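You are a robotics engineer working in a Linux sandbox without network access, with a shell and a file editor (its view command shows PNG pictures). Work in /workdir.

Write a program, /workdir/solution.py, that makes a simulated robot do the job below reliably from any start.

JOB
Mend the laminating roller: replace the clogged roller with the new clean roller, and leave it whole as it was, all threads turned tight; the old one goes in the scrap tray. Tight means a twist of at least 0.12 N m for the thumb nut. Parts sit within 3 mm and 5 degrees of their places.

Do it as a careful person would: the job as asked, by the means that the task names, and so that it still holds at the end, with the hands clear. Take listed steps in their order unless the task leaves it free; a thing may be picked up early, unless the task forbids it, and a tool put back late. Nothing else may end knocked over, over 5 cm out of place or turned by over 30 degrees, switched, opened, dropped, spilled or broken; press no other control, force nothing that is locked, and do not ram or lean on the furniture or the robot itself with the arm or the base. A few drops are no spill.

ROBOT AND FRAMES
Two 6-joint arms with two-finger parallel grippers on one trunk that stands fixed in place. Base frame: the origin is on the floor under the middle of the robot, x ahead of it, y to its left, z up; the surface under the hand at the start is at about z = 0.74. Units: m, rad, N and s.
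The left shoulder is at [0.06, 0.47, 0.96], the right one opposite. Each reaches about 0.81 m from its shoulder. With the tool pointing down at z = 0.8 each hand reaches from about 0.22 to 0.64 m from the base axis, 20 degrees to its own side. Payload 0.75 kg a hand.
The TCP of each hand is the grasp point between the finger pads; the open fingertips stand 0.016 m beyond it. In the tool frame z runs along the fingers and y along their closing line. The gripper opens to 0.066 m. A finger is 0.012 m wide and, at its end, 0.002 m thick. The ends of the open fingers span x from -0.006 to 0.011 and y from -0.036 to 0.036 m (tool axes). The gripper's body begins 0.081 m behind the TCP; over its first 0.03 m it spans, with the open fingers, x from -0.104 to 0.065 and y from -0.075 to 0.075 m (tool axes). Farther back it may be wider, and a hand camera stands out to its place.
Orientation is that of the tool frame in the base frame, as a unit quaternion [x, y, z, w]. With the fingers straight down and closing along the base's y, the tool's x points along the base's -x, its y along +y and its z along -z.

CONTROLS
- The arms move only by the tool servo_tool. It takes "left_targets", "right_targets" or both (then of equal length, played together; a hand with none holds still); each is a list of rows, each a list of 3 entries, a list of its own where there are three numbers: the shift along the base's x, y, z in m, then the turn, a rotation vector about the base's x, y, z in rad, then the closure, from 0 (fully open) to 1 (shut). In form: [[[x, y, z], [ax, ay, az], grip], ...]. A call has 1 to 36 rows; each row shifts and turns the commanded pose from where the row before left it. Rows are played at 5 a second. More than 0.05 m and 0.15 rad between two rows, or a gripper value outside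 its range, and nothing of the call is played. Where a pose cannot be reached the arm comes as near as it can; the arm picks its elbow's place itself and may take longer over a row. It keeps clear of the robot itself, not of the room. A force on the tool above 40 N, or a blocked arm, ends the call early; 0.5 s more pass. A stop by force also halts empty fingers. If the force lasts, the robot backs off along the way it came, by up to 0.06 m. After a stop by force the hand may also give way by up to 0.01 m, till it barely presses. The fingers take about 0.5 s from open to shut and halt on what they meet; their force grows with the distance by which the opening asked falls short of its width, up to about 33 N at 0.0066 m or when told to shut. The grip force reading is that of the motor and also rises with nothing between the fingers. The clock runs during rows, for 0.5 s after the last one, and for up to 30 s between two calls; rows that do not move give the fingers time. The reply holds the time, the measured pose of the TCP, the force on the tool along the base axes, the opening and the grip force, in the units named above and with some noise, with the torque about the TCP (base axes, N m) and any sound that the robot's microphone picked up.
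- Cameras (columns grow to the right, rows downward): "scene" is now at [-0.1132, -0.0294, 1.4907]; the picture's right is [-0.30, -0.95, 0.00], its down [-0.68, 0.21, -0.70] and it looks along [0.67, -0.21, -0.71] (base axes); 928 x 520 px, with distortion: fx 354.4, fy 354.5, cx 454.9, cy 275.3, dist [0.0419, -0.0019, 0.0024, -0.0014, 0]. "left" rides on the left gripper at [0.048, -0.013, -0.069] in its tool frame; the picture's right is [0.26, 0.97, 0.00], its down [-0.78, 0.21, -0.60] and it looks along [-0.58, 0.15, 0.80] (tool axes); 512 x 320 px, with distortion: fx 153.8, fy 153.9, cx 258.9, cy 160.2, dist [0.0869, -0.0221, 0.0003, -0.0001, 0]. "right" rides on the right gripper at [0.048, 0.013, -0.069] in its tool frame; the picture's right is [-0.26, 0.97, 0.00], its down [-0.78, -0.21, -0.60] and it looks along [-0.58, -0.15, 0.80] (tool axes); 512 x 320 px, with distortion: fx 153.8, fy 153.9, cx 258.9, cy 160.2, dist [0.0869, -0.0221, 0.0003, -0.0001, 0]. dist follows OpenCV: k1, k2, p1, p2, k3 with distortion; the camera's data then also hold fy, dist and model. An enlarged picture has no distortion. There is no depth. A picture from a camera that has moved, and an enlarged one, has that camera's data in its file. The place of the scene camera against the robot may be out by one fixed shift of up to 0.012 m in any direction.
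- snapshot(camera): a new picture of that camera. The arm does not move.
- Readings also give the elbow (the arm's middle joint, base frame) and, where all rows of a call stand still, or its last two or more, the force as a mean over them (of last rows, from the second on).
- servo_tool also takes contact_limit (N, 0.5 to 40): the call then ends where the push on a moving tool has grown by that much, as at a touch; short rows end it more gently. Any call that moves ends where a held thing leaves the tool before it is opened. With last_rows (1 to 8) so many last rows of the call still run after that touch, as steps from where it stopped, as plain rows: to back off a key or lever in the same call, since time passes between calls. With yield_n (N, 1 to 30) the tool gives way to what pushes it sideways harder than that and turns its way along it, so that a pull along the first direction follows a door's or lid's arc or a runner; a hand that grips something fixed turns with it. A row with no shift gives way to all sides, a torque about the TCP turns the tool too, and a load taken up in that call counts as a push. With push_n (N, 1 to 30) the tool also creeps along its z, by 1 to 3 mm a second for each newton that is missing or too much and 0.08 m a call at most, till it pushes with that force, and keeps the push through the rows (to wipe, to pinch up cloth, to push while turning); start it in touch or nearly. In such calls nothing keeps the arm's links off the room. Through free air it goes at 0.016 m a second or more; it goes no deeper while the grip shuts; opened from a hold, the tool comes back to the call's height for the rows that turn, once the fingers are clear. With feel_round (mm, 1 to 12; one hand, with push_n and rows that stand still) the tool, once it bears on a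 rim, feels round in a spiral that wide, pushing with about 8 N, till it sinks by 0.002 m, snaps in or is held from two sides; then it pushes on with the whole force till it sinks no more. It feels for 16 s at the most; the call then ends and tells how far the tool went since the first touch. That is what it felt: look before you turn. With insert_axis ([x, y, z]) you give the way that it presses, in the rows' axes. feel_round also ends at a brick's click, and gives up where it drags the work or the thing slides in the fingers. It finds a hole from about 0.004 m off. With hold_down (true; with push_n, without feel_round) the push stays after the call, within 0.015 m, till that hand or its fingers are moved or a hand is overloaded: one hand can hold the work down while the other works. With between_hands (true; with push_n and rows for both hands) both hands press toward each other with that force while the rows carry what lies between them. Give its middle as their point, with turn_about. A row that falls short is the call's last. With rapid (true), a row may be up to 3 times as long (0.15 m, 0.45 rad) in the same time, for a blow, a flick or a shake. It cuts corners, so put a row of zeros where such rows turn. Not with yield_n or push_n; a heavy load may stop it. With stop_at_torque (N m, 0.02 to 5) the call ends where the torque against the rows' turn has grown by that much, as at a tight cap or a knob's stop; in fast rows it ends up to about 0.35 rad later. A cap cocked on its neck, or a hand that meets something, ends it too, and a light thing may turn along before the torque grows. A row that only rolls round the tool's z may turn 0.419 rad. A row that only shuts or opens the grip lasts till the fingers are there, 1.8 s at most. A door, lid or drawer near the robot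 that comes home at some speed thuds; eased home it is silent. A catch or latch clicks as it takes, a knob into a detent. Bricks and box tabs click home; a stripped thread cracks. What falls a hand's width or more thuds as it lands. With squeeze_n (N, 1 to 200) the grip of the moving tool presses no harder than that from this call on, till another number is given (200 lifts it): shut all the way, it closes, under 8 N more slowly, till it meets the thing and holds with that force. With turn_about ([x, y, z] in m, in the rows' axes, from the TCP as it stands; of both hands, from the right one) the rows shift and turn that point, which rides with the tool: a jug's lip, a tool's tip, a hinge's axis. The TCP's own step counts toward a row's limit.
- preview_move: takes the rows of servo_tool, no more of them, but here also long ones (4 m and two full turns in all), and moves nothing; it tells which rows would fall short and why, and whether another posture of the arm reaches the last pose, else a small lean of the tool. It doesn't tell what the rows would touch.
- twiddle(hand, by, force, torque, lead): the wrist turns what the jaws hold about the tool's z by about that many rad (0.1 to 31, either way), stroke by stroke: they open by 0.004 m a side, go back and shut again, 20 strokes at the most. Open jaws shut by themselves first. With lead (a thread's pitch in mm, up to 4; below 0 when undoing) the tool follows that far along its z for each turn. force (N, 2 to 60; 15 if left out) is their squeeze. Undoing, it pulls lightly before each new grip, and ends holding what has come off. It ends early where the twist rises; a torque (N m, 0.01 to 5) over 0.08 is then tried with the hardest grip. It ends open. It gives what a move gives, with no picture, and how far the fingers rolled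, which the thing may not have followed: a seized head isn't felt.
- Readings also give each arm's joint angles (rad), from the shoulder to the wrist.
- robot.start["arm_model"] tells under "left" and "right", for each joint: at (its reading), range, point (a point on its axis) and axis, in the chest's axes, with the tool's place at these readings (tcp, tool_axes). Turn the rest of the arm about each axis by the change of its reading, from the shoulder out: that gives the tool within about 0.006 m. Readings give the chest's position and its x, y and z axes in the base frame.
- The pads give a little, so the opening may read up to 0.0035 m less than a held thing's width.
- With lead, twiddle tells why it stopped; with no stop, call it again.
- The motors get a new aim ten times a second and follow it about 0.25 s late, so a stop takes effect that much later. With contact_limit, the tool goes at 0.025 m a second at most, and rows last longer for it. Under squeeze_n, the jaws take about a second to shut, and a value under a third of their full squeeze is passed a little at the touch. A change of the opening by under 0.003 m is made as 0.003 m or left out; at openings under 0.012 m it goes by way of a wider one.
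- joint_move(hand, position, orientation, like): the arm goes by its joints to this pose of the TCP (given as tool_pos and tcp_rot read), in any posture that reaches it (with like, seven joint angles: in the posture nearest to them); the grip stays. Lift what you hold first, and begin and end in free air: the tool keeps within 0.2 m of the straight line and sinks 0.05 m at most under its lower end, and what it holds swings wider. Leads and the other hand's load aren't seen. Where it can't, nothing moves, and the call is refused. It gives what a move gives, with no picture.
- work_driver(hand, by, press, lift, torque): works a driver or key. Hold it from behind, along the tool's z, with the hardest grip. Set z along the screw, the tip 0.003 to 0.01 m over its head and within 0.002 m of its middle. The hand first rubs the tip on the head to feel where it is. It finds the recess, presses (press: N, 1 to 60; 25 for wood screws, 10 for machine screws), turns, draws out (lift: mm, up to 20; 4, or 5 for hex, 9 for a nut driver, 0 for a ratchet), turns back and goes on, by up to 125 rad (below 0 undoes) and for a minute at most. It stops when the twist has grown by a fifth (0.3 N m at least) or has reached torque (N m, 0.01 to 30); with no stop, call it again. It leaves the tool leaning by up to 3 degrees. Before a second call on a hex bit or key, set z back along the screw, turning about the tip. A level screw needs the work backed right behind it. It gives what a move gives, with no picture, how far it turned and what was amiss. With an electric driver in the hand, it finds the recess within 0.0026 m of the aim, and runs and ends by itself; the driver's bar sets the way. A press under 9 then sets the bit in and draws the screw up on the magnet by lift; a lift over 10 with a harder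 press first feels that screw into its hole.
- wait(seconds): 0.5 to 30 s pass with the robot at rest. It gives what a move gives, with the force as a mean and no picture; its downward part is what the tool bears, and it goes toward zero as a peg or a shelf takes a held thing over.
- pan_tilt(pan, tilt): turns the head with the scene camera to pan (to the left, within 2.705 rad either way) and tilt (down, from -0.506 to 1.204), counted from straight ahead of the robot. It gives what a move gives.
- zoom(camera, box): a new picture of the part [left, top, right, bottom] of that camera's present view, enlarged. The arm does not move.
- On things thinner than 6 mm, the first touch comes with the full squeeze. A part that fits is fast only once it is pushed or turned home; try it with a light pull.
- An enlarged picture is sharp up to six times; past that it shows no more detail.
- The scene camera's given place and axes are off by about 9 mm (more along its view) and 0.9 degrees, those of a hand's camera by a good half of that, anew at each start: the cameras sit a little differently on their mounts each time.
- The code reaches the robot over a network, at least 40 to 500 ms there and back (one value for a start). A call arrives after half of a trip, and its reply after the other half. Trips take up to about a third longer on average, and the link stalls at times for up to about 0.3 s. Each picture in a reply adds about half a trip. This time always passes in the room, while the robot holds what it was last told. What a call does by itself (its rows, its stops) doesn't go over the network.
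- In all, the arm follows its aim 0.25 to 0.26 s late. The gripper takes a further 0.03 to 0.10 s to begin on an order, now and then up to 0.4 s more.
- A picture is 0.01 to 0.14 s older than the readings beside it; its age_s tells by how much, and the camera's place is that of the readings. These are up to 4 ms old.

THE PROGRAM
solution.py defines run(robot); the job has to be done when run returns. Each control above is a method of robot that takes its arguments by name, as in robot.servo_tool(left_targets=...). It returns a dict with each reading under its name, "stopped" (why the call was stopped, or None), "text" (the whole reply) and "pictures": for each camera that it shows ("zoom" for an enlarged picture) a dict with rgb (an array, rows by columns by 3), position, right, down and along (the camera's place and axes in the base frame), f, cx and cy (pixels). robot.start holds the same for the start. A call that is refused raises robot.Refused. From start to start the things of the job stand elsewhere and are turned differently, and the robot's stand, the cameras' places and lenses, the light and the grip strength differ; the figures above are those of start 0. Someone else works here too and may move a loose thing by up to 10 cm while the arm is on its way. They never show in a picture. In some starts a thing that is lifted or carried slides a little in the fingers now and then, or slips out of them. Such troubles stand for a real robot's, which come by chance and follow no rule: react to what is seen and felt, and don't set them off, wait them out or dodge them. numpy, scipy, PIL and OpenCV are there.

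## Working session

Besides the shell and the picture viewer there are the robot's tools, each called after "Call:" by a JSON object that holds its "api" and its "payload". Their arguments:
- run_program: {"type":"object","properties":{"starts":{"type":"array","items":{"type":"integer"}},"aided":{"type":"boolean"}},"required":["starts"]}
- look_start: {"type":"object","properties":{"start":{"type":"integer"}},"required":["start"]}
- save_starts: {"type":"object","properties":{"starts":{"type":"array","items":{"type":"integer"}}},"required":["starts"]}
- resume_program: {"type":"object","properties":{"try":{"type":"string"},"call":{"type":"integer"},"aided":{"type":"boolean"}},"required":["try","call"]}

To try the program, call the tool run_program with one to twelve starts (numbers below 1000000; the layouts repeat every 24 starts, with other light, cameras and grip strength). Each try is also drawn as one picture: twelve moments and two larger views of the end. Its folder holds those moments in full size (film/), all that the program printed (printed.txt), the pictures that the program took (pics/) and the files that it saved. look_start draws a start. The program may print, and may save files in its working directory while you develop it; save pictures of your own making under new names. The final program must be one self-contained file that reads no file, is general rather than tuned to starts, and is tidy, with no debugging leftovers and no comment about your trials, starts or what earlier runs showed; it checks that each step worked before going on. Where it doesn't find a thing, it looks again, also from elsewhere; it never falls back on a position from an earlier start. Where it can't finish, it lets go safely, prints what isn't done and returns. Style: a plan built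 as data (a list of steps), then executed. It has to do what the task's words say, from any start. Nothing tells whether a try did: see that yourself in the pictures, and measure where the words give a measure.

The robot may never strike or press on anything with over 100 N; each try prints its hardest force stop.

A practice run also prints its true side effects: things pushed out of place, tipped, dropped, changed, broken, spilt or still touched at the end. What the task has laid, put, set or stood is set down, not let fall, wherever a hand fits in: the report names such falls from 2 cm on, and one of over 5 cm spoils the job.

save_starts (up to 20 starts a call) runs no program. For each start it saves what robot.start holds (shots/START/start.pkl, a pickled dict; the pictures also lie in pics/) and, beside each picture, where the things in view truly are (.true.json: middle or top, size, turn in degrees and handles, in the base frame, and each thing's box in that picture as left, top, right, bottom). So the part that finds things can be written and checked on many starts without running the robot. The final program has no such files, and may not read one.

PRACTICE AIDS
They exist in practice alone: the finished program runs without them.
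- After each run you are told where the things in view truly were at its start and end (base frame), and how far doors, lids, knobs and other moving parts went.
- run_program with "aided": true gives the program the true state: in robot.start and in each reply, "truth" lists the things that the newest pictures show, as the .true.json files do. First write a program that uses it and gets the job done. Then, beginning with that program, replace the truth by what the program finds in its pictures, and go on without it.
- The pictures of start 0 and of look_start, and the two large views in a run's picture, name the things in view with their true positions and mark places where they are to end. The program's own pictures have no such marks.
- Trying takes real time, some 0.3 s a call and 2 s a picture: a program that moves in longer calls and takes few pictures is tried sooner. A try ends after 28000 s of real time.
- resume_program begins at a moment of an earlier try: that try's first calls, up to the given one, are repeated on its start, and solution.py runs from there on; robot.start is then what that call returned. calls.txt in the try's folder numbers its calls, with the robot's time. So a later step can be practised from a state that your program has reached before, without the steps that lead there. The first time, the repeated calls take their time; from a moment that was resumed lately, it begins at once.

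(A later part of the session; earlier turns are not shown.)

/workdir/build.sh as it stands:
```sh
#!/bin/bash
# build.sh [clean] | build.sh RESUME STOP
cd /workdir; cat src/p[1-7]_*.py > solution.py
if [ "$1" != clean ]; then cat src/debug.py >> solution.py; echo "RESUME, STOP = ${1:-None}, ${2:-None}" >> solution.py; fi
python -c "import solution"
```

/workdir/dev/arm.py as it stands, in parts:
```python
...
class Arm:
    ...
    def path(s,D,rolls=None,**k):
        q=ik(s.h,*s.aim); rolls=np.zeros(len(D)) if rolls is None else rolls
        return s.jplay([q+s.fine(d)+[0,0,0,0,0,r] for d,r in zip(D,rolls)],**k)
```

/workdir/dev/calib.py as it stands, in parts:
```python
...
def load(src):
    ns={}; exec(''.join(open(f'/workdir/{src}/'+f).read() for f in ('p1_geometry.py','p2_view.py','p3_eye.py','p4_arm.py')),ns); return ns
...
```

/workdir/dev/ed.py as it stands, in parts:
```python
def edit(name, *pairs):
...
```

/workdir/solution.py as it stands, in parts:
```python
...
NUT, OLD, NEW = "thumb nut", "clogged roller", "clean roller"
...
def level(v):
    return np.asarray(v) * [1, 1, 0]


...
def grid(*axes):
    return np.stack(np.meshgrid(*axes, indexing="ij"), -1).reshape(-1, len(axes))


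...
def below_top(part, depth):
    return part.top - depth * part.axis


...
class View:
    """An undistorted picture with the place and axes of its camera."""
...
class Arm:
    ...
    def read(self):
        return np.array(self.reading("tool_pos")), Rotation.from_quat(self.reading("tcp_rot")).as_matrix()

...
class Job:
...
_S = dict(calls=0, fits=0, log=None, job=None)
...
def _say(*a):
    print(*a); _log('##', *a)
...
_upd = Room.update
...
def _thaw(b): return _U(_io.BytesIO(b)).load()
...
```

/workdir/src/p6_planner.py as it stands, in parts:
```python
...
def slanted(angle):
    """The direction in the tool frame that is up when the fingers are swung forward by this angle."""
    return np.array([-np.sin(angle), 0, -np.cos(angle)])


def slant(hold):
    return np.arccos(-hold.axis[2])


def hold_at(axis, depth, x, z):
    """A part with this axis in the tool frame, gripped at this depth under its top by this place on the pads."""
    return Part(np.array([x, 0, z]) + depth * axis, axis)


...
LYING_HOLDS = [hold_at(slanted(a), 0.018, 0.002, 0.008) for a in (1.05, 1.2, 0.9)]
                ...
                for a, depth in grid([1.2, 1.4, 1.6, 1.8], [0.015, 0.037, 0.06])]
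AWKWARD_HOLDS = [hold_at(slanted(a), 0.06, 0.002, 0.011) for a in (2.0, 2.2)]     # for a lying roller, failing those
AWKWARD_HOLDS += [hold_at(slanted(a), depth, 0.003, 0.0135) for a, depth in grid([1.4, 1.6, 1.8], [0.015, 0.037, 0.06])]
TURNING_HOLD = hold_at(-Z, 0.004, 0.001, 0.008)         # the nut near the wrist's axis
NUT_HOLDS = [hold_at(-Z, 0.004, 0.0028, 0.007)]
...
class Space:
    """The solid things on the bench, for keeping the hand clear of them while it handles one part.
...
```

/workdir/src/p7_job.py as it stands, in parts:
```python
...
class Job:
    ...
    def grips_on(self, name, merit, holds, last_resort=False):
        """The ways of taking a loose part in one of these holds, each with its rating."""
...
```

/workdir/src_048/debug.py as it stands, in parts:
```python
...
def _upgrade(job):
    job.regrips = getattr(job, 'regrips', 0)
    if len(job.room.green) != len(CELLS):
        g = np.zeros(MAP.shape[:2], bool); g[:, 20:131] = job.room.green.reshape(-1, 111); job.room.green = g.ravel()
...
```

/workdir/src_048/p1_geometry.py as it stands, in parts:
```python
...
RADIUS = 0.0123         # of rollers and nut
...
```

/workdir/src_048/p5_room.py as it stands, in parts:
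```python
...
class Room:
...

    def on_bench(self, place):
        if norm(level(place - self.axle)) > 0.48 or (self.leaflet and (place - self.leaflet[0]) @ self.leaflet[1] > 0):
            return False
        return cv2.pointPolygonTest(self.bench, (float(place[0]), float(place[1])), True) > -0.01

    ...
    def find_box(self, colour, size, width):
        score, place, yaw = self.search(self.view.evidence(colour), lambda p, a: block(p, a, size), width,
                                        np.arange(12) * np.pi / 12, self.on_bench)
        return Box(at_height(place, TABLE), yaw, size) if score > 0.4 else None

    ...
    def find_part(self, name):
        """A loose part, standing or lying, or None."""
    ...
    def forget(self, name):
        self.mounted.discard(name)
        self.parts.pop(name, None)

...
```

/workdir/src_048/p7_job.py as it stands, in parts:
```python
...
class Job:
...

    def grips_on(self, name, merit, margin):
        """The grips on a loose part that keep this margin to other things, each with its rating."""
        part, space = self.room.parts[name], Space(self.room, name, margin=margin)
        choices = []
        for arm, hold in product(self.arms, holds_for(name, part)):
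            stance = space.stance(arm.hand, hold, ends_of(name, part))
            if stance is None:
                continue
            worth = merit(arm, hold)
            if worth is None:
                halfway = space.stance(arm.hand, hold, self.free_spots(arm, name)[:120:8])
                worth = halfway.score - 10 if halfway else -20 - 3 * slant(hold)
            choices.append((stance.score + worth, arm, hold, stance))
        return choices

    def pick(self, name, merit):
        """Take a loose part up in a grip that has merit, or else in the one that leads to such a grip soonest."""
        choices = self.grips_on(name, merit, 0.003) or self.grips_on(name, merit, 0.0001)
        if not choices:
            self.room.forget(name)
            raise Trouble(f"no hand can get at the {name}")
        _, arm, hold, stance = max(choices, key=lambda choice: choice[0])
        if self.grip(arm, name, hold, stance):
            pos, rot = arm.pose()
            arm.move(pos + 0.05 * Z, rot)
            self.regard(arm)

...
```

View /workdir/scratch/look1.png

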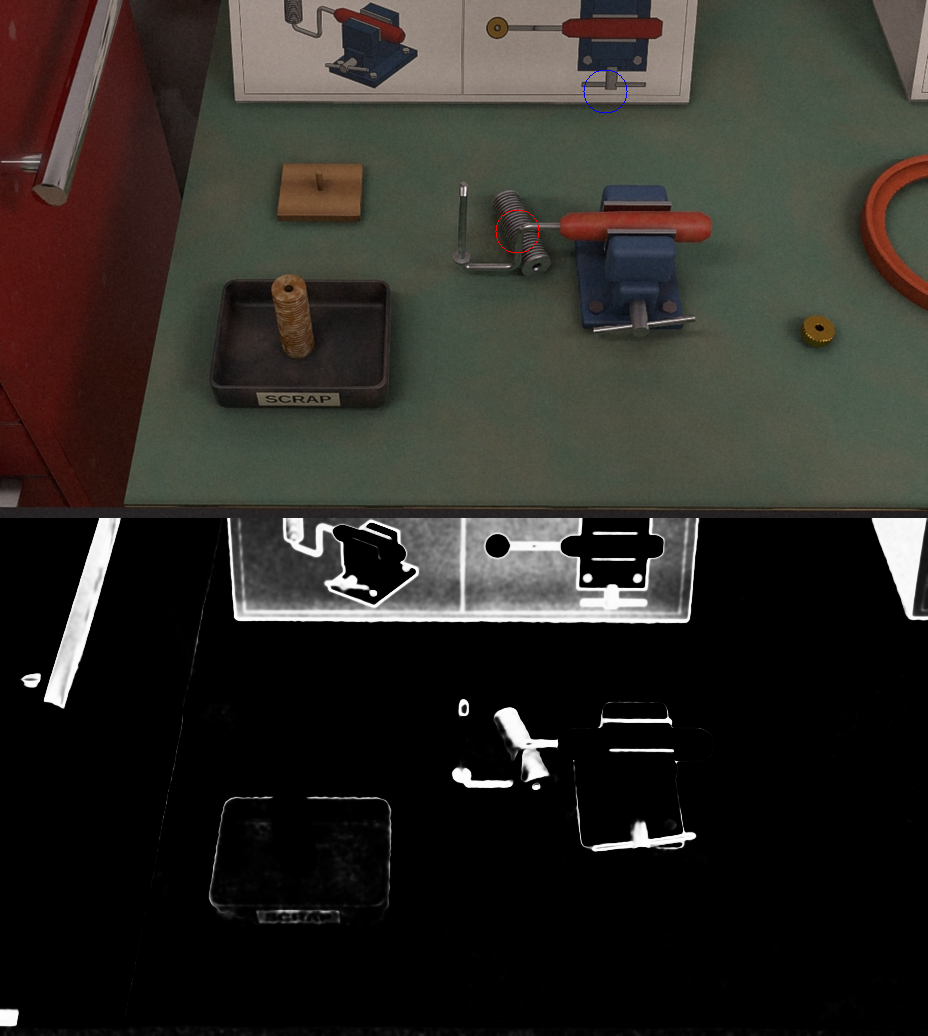

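```bash
cd /workdir && cp src_048/p7_job.py src/p7_job.py && python - <<'EOF'
exec(open('dev/ed.py').read())
edit('p6_planner.py',
("""AWKWARD_HOLDS = [hold_at(slanted(a), 0.06, 0.002, 0.011) for a in (2.0, 2.2)]     # for a lying roller, failing those
AWKWARD_HOLDS += [hold_at(slanted(a), depth, 0.003, 0.0135) for a, depth in grid([1.4, 1.6, 1.8], [0.015, 0.037, 0.06])]
""","""LYING_HOLDS += [hold_at(slanted(a), 0.06, 0.002, 0.009) for a in (2.0, 2.2)]
"""))
edit('p7_job.py',
('''    def grips_on(self, name, merit, margin):
        """The grips on a loose part that keep this margin to other things, each with its rating."""
        part, space = self.room.parts[name], Space(self.room, name, margin=margin)''',
'''    def grips_on(self, name, merit, last_resort=False):
        """The grips on a loose part that keep clear of other things, each with its rating."""
        part, space = self.room.parts[name], Space(self.room, name, last_resort=last_resort)'''),
("self.grips_on(name, merit, 0.003) or self.grips_on(name, merit, 0.0001)","self.grips_on(name, merit) or self.grips_on(name, merit, last_resort=True)"))
edit('p5_room.py',
("""        if norm(level(place - self.axle)) > 0.48 or (self.leaflet and (place - self.leaflet[0]) @ self.leaflet[1] > 0):
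            return False
""","""        at_leaflet = self.leaflet and (place - self.leaflet[0]) @ self.leaflet[1] > -0.025     # its drawings deceive
        if at_leaflet or norm(level(place - self.axle)) > 0.48:
            return False
"""))
EOF
awk 'length>120' src/p*.py; ./build.sh None None
cat > dev/leafgap.py <<'EOF'
import sys,pickle,glob; sys.path.insert(0,'/workdir')
import solution as S
from solution import *
np.set_printoptions(precision=3,suppress=True)
gaps=[]
for f in sorted(glob.glob('runs/04[0-3]_*/step2.pkl')):
    job=S._thaw(pickle.load(open(f,'rb'))['job']); r=job.room
    if r.leaflet: gaps.append((round(float(min((r.leaflet[0]-p)@r.leaflet[1] for p in [r.parts[NEW].top if NEW in r.parts else r.axle,r.tray.middle]+([r.stand.middle] if r.stand else []))),3),int(f.split('start')[1].split('/')[0])%24))
print(len(gaps),sorted(gaps)[:10])
job=S._thaw(pickle.load(open('runs/049_start203/step5.pkl','rb'))['job']); room=job.room
for n in (2,3,4):
    d=pickle.load(open('runs/051_start203/look%02d.pkl'%n,'rb')); v=View(dict(rgb=d['rgb'],f=d['f'],cx=d['cx'],cy=d['cy']),d['place'],d['axes'],d['bench'])
    room.forget(NEW); S._upd(room,v); p=room.parts.get(NEW); print(p and (below_top(p,.0375),p.axis), room.leaflet[0])
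    if p: print([(len(c),c and [(x[1].hand,round(float(slant(x[2])),2),round(float(x[0]),1)) for x in sorted(c,key=lambda x:-x[0])[:3]]) for c in (job.grips_on(NEW,job.roller_merit),job.grips_on(NEW,job.roller_merit,True))])
EOF
python dev/leafgap.py
```

```text
44 [(0.041, 18), (0.043, 18), (0.051, 0), (0.052, 0), (0.056, 11), (0.057, 9), (0.059, 15), (0.06, 15), (0.061, 23), (0.065, 7)]
(array([ 0.468, -0.084,  0.752]), array([0.958, 0.287, 0.   ])) [ 0.652 -0.032  0.74 ]
[(3, [('right', 1.4, -24.9), ('right', 1.6, -25.2), ('right', 1.6, -25.6)]), (4, [('right', 1.4, -13.0), ('right', 1.6, -24.8), ('right', 1.4, -24.9)])]
(array([ 0.468, -0.084,  0.752]), array([0.958, 0.287, 0.   ])) [ 0.652 -0.032  0.74 ]
[(3, [('right', 1.4, -24.9), ('right', 1.6, -25.2), ('right', 1.6, -25.6)]), (4, [('right', 1.4, -13.0), ('right', 1.6, -24.8), ('right', 1.4, -24.9)])]
(array([ 0.468, -0.083,  0.752]), array([0.958, 0.287, 0.   ])) [ 0.652 -0.032  0.74 ]
[(3, [('right', 1.4, -24.9), ('right', 1.6, -25.2), ('right', 1.6, -25.6)]), (4, [('right', 1.4, -13.1), ('right', 1.6, -24.8), ('right', 1.4, -24.9)])]
```

```bash
cd /workdir && cp src_048/p5_room.py src/p5_room.py && python - <<'EOF'
exec(open('dev/ed.py').read())
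edit('p5_room.py',
("""    def on_bench(self, place):
        if norm(level(place - self.axle)) > 0.48 or (self.leaflet and (place - self.leaflet[0]) @ self.leaflet[1] > 0):
            return False
""",'''    def on_bench(self, place, gap=0.0):
        """Whether a place is on the bench round the work, and at least this far in front of the leaflet."""
        if self.leaflet and (self.leaflet[0] - place) @ self.leaflet[1] < gap or norm(level(place - self.axle)) > 0.48:
            return False
'''),
("""                                        np.arange(12) * np.pi / 12, self.on_bench)
        if up and""","""                                        np.arange(12) * np.pi / 12, lambda p: self.on_bench(p, 2 * RADIUS))
        if up and"""))
EOF
awk 'length>120' src/p*.py; ./build.sh None None; python dev/leafgap.py | tail -6 | cut -c1-150
cat > dev/regress.py <<'EOF'
import sys,pickle,glob,types; sys.path.insert(0,'/workdir')
import numpy as np
def load(d):
    src=''.join(open(f).read() for f in sorted(glob.glob(f'/workdir/{d}/p[1-7]_*.py')))+open('/workdir/src/debug.py').read()
    S=types.ModuleType('solution'); sys.modules['solution']=S; exec(compile(src,'solution','exec'),S.__dict__); return S
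A,B=load('src_048'),load('src')
def one(run):
    out=[]
    for f in sorted(glob.glob(run+'/look*.pkl'))[1::2]:
        d=pickle.load(open(f,'rb')); r=[]
        for S in (A,B):
            sys.modules['solution']=S
            job=S._thaw(pickle.load(open(run+'/step2.pkl','rb'))['job']); S._upgrade(job); room=job.room
            v=S.View(dict(rgb=d['rgb'],f=d['f'],cx=d['cx'],cy=d['cy']),d['place'],d['axes'],d['bench']); v.hidden=d['hidden'].copy()
            room.view=v; p=room.find_part(S.NEW); r.append(None if p is None else np.round(np.r_[S.below_top(p,.0375),p.axis[2]],3).tolist())
        out.append((f,*r))
    return out
if __name__=='__main__':
    from multiprocessing import Pool
    with Pool(2) as p: res=sum(p.map(one,sorted(glob.glob('runs/04[13]_*')),1),[])
    diff=[r for r in res if r[1]!=r[2]]; print(len(res),'looks',len(diff),'differ')
    for r in diff[:25]: print(r)
EOF
time python dev/regress.py
```

```text
(array([ 0.468, -0.084,  0.752]), array([0.958, 0.287, 0.   ])) [ 0.652 -0.032  0.74 ]
[(3, [('right', 1.4, -24.9), ('right', 1.6, -25.2), ('right', 1.6, -25.6)]), (4, [('right', 1.4, -13.0), ('right', 1.6, -24.8), ('right', 1.4, -24.9)]
(array([ 0.468, -0.084,  0.752]), array([0.958, 0.287, 0.   ])) [ 0.652 -0.032  0.74 ]
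[(3, [('right', 1.4, -24.9), ('right', 1.6, -25.2), ('right', 1.6, -25.6)]), (4, [('right', 1.4, -13.0), ('right', 1.6, -24.8), ('right', 1.4, -24.9)]
(array([ 0.468, -0.083,  0.752]), array([0.958, 0.287, 0.   ])) [ 0.652 -0.032  0.74 ]
[(3, [('right', 1.4, -24.9), ('right', 1.6, -25.2), ('right', 1.6, -25.6)]), (4, [('right', 1.4, -13.1), ('right', 1.6, -24.8), ('right', 1.4, -24.9)]
122 looks 0 differ
real	0m36.737s
user	1m7.173s
sys	0m2.450s
```

```bash
cd /workdir; grep -n joint_move runs/051_start203/calls.txt | tail -3; sed -i 's/0.06, 0.002, 0.009) for a in (2.0, 2.2)/0.06, 0.002, 0.011) for a in (2.0, 2.2)/' src/p6_planner.py; ./build.sh "('049_start203',5,'clean roller')" 6 && cat >> solution.py <<'EOF'
_hf = holds_for
def holds_for(name, part):
    h = _hf(name, part)
    return h[-2:] if h is LYING_HOLDS and not _S.get('lifted') else h
_sd = Job.set_down_for_better_grip
def _s(self, *a): _S['lifted'] = True; return _sd(self, *a)
Job.set_down_for_better_grip = _s
def _stop(self, *a): _say('reached the feed'); raise SystemExit
Job.feed = _stop
TRIES = 5
EOF
python -c "import solution"
```

```text
185:185 330.9 s joint_move
186:186 331.8 s joint_move
208:208 386.3 s joint_move
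```

Call:
{"api": "resume_program", "payload": {"try": "048_start203", "call": 184}}

```text
start 203: the program ran to its end; ended at 527 s after 103 calls; force stops 0; side effects: lr roller is still touched; picture: runs/052_start203/film.png
truly, at the start (base frame, m): clean roller middle [0.575, -0.006, 0.777], turned -114.0 degrees; thumb nut middle [0.425, -0.03, 0.853], turned -90.0 degrees; clogged roller middle [0.425, -0.03, 0.807], turned -90.0 degrees; scrap top [0.35, 0.09, 0.744], turned -90.0 degrees; scrap tray middle [0.35, 0.09, 0.756], turned -90.0 degrees; roller stand middle [0.515, 0.09, 0.755], turned -90.0 degrees
truly, at the end (base frame, m): clean roller middle [0.249, -0.156, 0.801], turned 75.0 degrees; thumb nut middle [0.369, -0.308, 0.747], turned -50.0 degrees; clogged roller middle [0.357, 0.097, 0.781], turned -157.0 degrees; scrap top [0.351, 0.091, 0.744], turned -90.0 degrees; scrap tray middle [0.351, 0.091, 0.756], turned -90.0 degrees; rag middle [0.569, 0.599, 0.963], its own corners [[0.404, 0.768, 0.964], [0.401, 0.445, 0.963], [0.724, 0.436, 0.964], [0.727, 0.76, 0.963]], 100% lying open; top tool chest drawer middle [0.469, 0.65, 0.872], slid to 0.0 (shut 0.0, open 0.375); silicone cup middle [0.305, -0.49, 0.77], turned -90.0 degrees; roller stand middle [0.515, 0.09, 0.755], turned -90.0 degrees; gasket middle [0.465, -0.455, 0.749], turned -90.0 degrees; second tool chest drawer middle [0.469, 0.65, 0.779], slid to 0.0 (shut 0.0, open 0.375)
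truly, parts that move: top tool chest drawer slides from 0 (shut) to 375 (open) mm: 0 at the start, 0 to 0 on the way, 0 at the end; second tool chest drawer slides from 0 (shut) to 375 (open) mm: 0 at the start, 0 to 0 on the way, 0 at the end
reached the feed
```

```bash
cd /workdir && grep -E "^(##|  < grip|  look|  < lower|  fit|  calib)|grip/(jaws)|pick/" runs/052_start203/log.txt | cut -c1-190 | head -50
```

```text
#### step 5 slide the clean roller on the axle call 179
  look 1 axle [424.  -31.7] tray [352.6  91.3] stand [517.1  90.5] {'thumb': [366.0, -314.0, 747.0], 'clogg': [359.0, 99.0, 778.0], 'clean': [566.0, -59.0, 752.0]}
181 334 l grip/jaws [ 330.   470.3 1115.5] F [-0.2, -1.0, -0.2] Mz 0.03 w 0.0479  
  calib left 0.96 [ 44.7  -9.1 -70.3]
  fit 1 ('steel',) off [ 6.1 -5.5 -3.9] top [-18.5  -7.8 111.3] axis [-46.2  -2.6  33.8] foot [41.9 -4.4 67. ] agree 0.88
  fit 2 ('steel',) off [-1.  -1.5 -1.3] top [-40.4  -2.4  72.3] axis [-46.9  -0.4  33. ] foot [21.  -1.9 29.2] agree 0.94
  fit 3 ('steel',) off [ 0.6 -0.5 -0.6] top [-42.7   0.8  53.5] axis [-45.9   0.2  34.3] foot [17.4  0.5  8.6] agree 0.94
196 359 l grip/jaws [540.6 -34.8 765.1] F [-0.2, -0.9, -0.4] Mz 0.01 w 0.0241  
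  < grip left clean roller tilt 2.20 axis [ 35.5 -44.9  -0. ] ok score -0.75 q [-44.8  65.9  43.8  -9.9  35.   15.7] offset [0.  0.  1.4]
197 361 l pick/move [537.6 -31.7 802.7] F [3.0, -2.4, -4.0] Mz 0.04 w 0.0241  
  fit 4 ('steel',) off [0.3 0.1 0.8] top [-46.2   0.1  47.1] axis [-46.6   0.1  33.3] foot [14.8  0.   3.5] agree 0.95
  look 2 axle [424.  -31.7] tray [352.6  91.3] stand [517.1  90. ] {'thumb': [368.0, -315.0, 747.0], 'clogg?': [359.0, 99.0, 778.0]}
  fit 5 ('steel',) off [ 0.7 -0.1  1.7] top [-45.5   0.   48.7] axis [-46.5  -0.1  33.5] foot [15.3  0.1  4.9] agree 0.99
  < lower above 1.2
  look 3 axle [424.  -31.7] tray [352.6  91.3] stand [517.1  90.6] {'thumb': [366.0, -314.0, 747.0], 'clogg?': [359.0, 99.0, 778.0], 'clean?': [330.0, -30.0, 752.0]}
217 404 l grip/jaws [278.3 -32.4 836.4] F [-0.2, 0.3, -0.3] Mz -0.01 w 0.0479  
  fit 6 ('steel',) off [ 2.4 -3.7  4.9] top [-43.7  -5.5  70.4] axis [-53.5  -0.2 -20.5] foot [26.3 -5.2 97.2] agree 0.74
  fit 7 ('steel',) off [-1.3  0.1 -0.7] top [-39.6  -0.5  23.5] axis [-54.   -0.1 -19.3] foot [31.  -0.4 48.7] agree 0.76
  fit 8 ('steel',) off [-0.2  0.5 -1.1] top [-34.9   0.6   6.7] axis [-53.1   0.5 -21.4] foot [34.7 -0.  34.7] agree 0.82
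241 442 l grip/jaws [323.1 -26.3 769.2] F [1.5, 0.7, 3.1] Mz -0.14 w 0.0234  
  < grip left clean roller tilt 1.20 axis [-57.3  -0.   -0. ] ok score 0.15 q [-69.5  50.8  69.2  26.3  54.8  96.9] offset [ 0.   0.  -1.2]
242 444 l pick/move [322.4 -23.5 808.4] F [2.4, -5.6, -2.2] Mz 0.0 w 0.0234  
  fit 9 ('steel',) off [-0.6  0.2  5. ] top [-33.1   0.2   2.6] axis [-53.1   0.1 -21.4] foot [36.4  0.1 30.6] agree 0.90
  look 4 axle [424.  -31.7] tray [352.6  91.3] stand [517.1  90.6] {'thumb': [368.0, -315.0, 747.0], 'clogg?': [359.0, 99.0, 778.0]}
  fit 10 ('steel',) off [ 0.1 -0.  -0.3] top [-33.    0.2   2.3] axis [-53.1  -0.  -21.6] foot [36.4  0.2 30.5] agree 0.97
  < lower above -1.4
  look 5 axle [424.  -31.7] tray [352.6  91.3] stand [517.1  90.6] {'thumb': [366.0, -314.0, 747.0], 'clogg': [358.0, 99.0, 778.0], 'clean': [246.0, -157.0, 778.0]}
267 501 r grip/jaws [ 329.6 -470.2 1115.5] F [0.4, 0.1, -0.1] Mz -0.01 w 0.0479  
  fit 11 ('steel',) off [  0.6 -10.6  -0.2] top [ 0.9 -8.8 47.9] axis [-31.2  -0.5 -48. ] foot [ 41.8  -8.1 110.8] agree 0.90
  fit 12 ('steel',) off [-0.8  0.3  1.2] top [-3.1  0.6  8.5] axis [-31.6  -0.1 -47.8] foot [38.3  0.6 71. ] agree 0.92
  fit 13 ('steel',) off [ 0.6  0.1 -0.2] top [-12.2   0.  -14. ] axis [-33.3  -0.4 -46.6] foot [31.4  0.5 47.1] agree 0.96
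278 525 r grip/jaws [ 254.6 -150.3  794.3] F [-0.4, -1.0, -0.1] Mz 0.01 w 0.0234  
  < grip right clean roller tilt 0.60 axis [ 0.   0.  57.3] ok score 1.21 q [  44.9   37.2   97.    27.7   74.6 -149.7] offset [ 7.9 -4.   5.4]
279 527 r pick/move [ 252.8 -152.7  842.8] F [-0.6, 0.2, -2.0] Mz 0.07 w 0.0231  
  fit 14 ('steel',) off [-1.1 -0.   4.7] top [-16.  -0. -18.] axis [-35.6  -0.4 -44.9] foot [30.6  0.5 40.7] agree 0.81
## reached the feed
```

```bash
cd /workdir; ./build.sh "('049_start203',5,'clean roller')" None
```

```text
(no output)
```

Call:
{"api": "resume_program", "payload": {"try": "051_start203", "call": 208}}

```text
start 203: the program ran to its end; ended at 1029 s after 376 calls; force stops 0; side effects: none; picture: runs/053_start203/film.png
truly, at the start (base frame, m): clean roller middle [0.575, -0.006, 0.777], turned -114.0 degrees; thumb nut middle [0.425, -0.03, 0.853], turned -90.0 degrees; clogged roller middle [0.425, -0.03, 0.807], turned -90.0 degrees; scrap top [0.35, 0.09, 0.744], turned -90.0 degrees; scrap tray middle [0.35, 0.09, 0.756], turned -90.0 degrees; roller stand middle [0.515, 0.09, 0.755], turned -90.0 degrees
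truly, at the end (base frame, m): clean roller middle [0.425, -0.03, 0.807], turned 89.0 degrees; thumb nut middle [0.425, -0.03, 0.853], turned 125.0 degrees; clogged roller middle [0.357, 0.097, 0.781], turned -157.0 degrees; scrap top [0.351, 0.091, 0.744], turned -90.0 degrees; rag middle [0.569, 0.599, 0.963], its own corners [[0.404, 0.768, 0.964], [0.401, 0.445, 0.963], [0.724, 0.436, 0.964], [0.727, 0.76, 0.963]], 100% lying open; top tool chest drawer middle [0.469, 0.65, 0.872], slid to 0.0 (shut 0.0, open 0.375); silicone cup middle [0.305, -0.49, 0.77], turned -90.0 degrees; vacuum gauge middle [0.303, -0.635, 0.776], turned -90.0 degrees; gasket middle [0.465, -0.455, 0.749], turned -90.0 degrees; second tool chest drawer middle [0.469, 0.65, 0.779], slid to 0.0 (shut 0.0, open 0.375); vacuum pot middle [0.46, -0.66, 0.782], turned -90.0 degrees; fittings board middle [0.303, -0.72, 0.749], turned -90.0 degrees
truly, parts that move: top tool chest drawer slides from 0 (shut) to 375 (open) mm: 0 at the start, 0 to 0 on the way, 0 at the end; second tool chest drawer slides from 0 (shut) to 375 (open) mm: 0 at the start, 0 to 0 on the way, 0 at the end
  fed clean roller hops 2 foot-tip [ 0.3  0.1 -7.6]
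  fed thumb nut hops 1 foot-tip [ 0.3  0.3 -7. ]
DONE calls 553 sim 1028 real 1092
```

```bash
cd /workdir && grep -E "^(##|  < grip|  < lower)" runs/053_start203/log.txt | cut -c1-150 | head -30
```

```text
#### step 5 slide the clean roller on the axle call 179
  < grip right clean roller tilt 1.80 axis [52.6 22.7  0. ] ok score 1.49 q [30.5 53.3 62.4  1.7 51.6  8.4] offset [ 7.9 -4.   1.5]
  < lower above -1.2
  < grip right clean roller tilt 1.20 axis [-57.3  -0.   -0. ] ok score 0.11 q [ 62.2  39.5  94.7 -27.9  39.3 -92.4] offset [ 7.9 -4.  -8. ]
  < lower above 7.2
  < grip right clean roller tilt 1.05 axis [-28.6  49.6   0. ] ok score 0.71 q [ 67.6  59.8  55.3 -21.7  83.4 -46.6] offset [ 7.9 -4.  -3.7]
  < lower above -2.2
  < grip right clean roller tilt 0.60 axis [ 0.   0.  57.3] ok score 1.32 q [ 66.3  52.9  65.1 -27.3  82.7 130.5] offset [ 7.9 -4.  -2.7]
##   fed clean roller hops 2 foot-tip [ 0.3  0.1 -7.6]
  < lower above 0.7
#### step 6 screw the thumb nut on and tighten it call 366
  < grip right thumb nut tilt 0.00 axis [ 0.   0.  57.3] ok score 0.93 q [ 25.5  24.5 121.5   5.8  33.2  -1.9] offset [ 7.9 -4.   2.2]
##   fed thumb nut hops 1 foot-tip [ 0.3  0.3 -7. ]
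#### step 7 clear the hands and check the work call 547
## DONE calls 553 sim 1028 real 1092
```

```bash
cd /workdir && ./build.sh clean && cp solution.py solution_054.py && cp -r src src_054 && md5sum solution.py && diff solution.py solution_048.py; awk 'length>120' solution.py
```

```text
13fc0a218e67d7ab7079de438f08ab02  solution.py
941,943c941,942
<     def on_bench(self, place, gap=0.0):
<         """Whether a place is on the bench round the work, and at least this far in front of the leaflet."""
<         if self.leaflet and (self.leaflet[0] - place) @ self.leaflet[1] < gap or norm(level(place - self.axle)) > 0.48:
---
>     def on_bench(self, place):
>         if norm(level(place - self.axle)) > 0.48 or (self.leaflet and (place - self.leaflet[0]) @ self.leaflet[1] > 0):
973c972
<                                         np.arange(12) * np.pi / 12, lambda p: self.on_bench(p, 2 * RADIUS))
---
>                                         np.arange(12) * np.pi / 12, self.on_bench)
1073d1071
< LYING_HOLDS += [hold_at(slanted(a), 0.06, 0.002, 0.011) for a in (2.0, 2.2)]
1113,1116c1111
<     """The solid things on the bench, for keeping the hand clear of them while it handles one part.
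< 
<     As a last resort the hand may all but touch them, stretch to the full and lean farther sideways.
<     """
---
>     """The solid things on the bench, for keeping the hand clear of them while it handles one part."""
1118c1113
<     def __init__(self, room, handled=None, at_axle=False, last_resort=False):
---
>     def __init__(self, room, handled=None, at_axle=False, margin=0.003):
1139,1141c1134
<         self.leaflet, self.clutter = room.leaflet, room.clutter()
<         self.margin = 0.0001 if last_resort else 0.003
<         self.rolls = [0, 0.15, -0.15, 0.28, -0.28] + [0.4, -0.4] * last_resort
---
>         self.leaflet, self.clutter, self.margin = room.leaflet, room.clutter(), margin
1166c1159
<         if stretch > WRIST_REACH - 2 * self.margin or q[1] > 1.215:
---
>         if stretch > WRIST_REACH - 0.006 or q[1] > 1.215:
1184c1177
<                 sides = [turn(part.axis * a) @ flat * sign for a in self.rolls for sign in (1, -1)]
---
>                 sides = [turn(part.axis * a) @ flat * sign for a in (0, 0.15, -0.15, 0.28, -0.28) for sign in (1, -1)]
1519,1521c1512,1514
<     def grips_on(self, name, merit, last_resort=False):
<         """The grips on a loose part that keep clear of other things, each with its rating."""
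<         part, space = self.room.parts[name], Space(self.room, name, last_resort=last_resort)
---
>     def grips_on(self, name, merit, margin):
>         """The grips on a loose part that keep this margin to other things, each with its rating."""
>         part, space = self.room.parts[name], Space(self.room, name, margin=margin)
1536c1529
<         choices = self.grips_on(name, merit) or self.grips_on(name, merit, last_resort=True)
---
>         choices = self.grips_on(name, merit, 0.003) or self.grips_on(name, merit, 0.0001)
```

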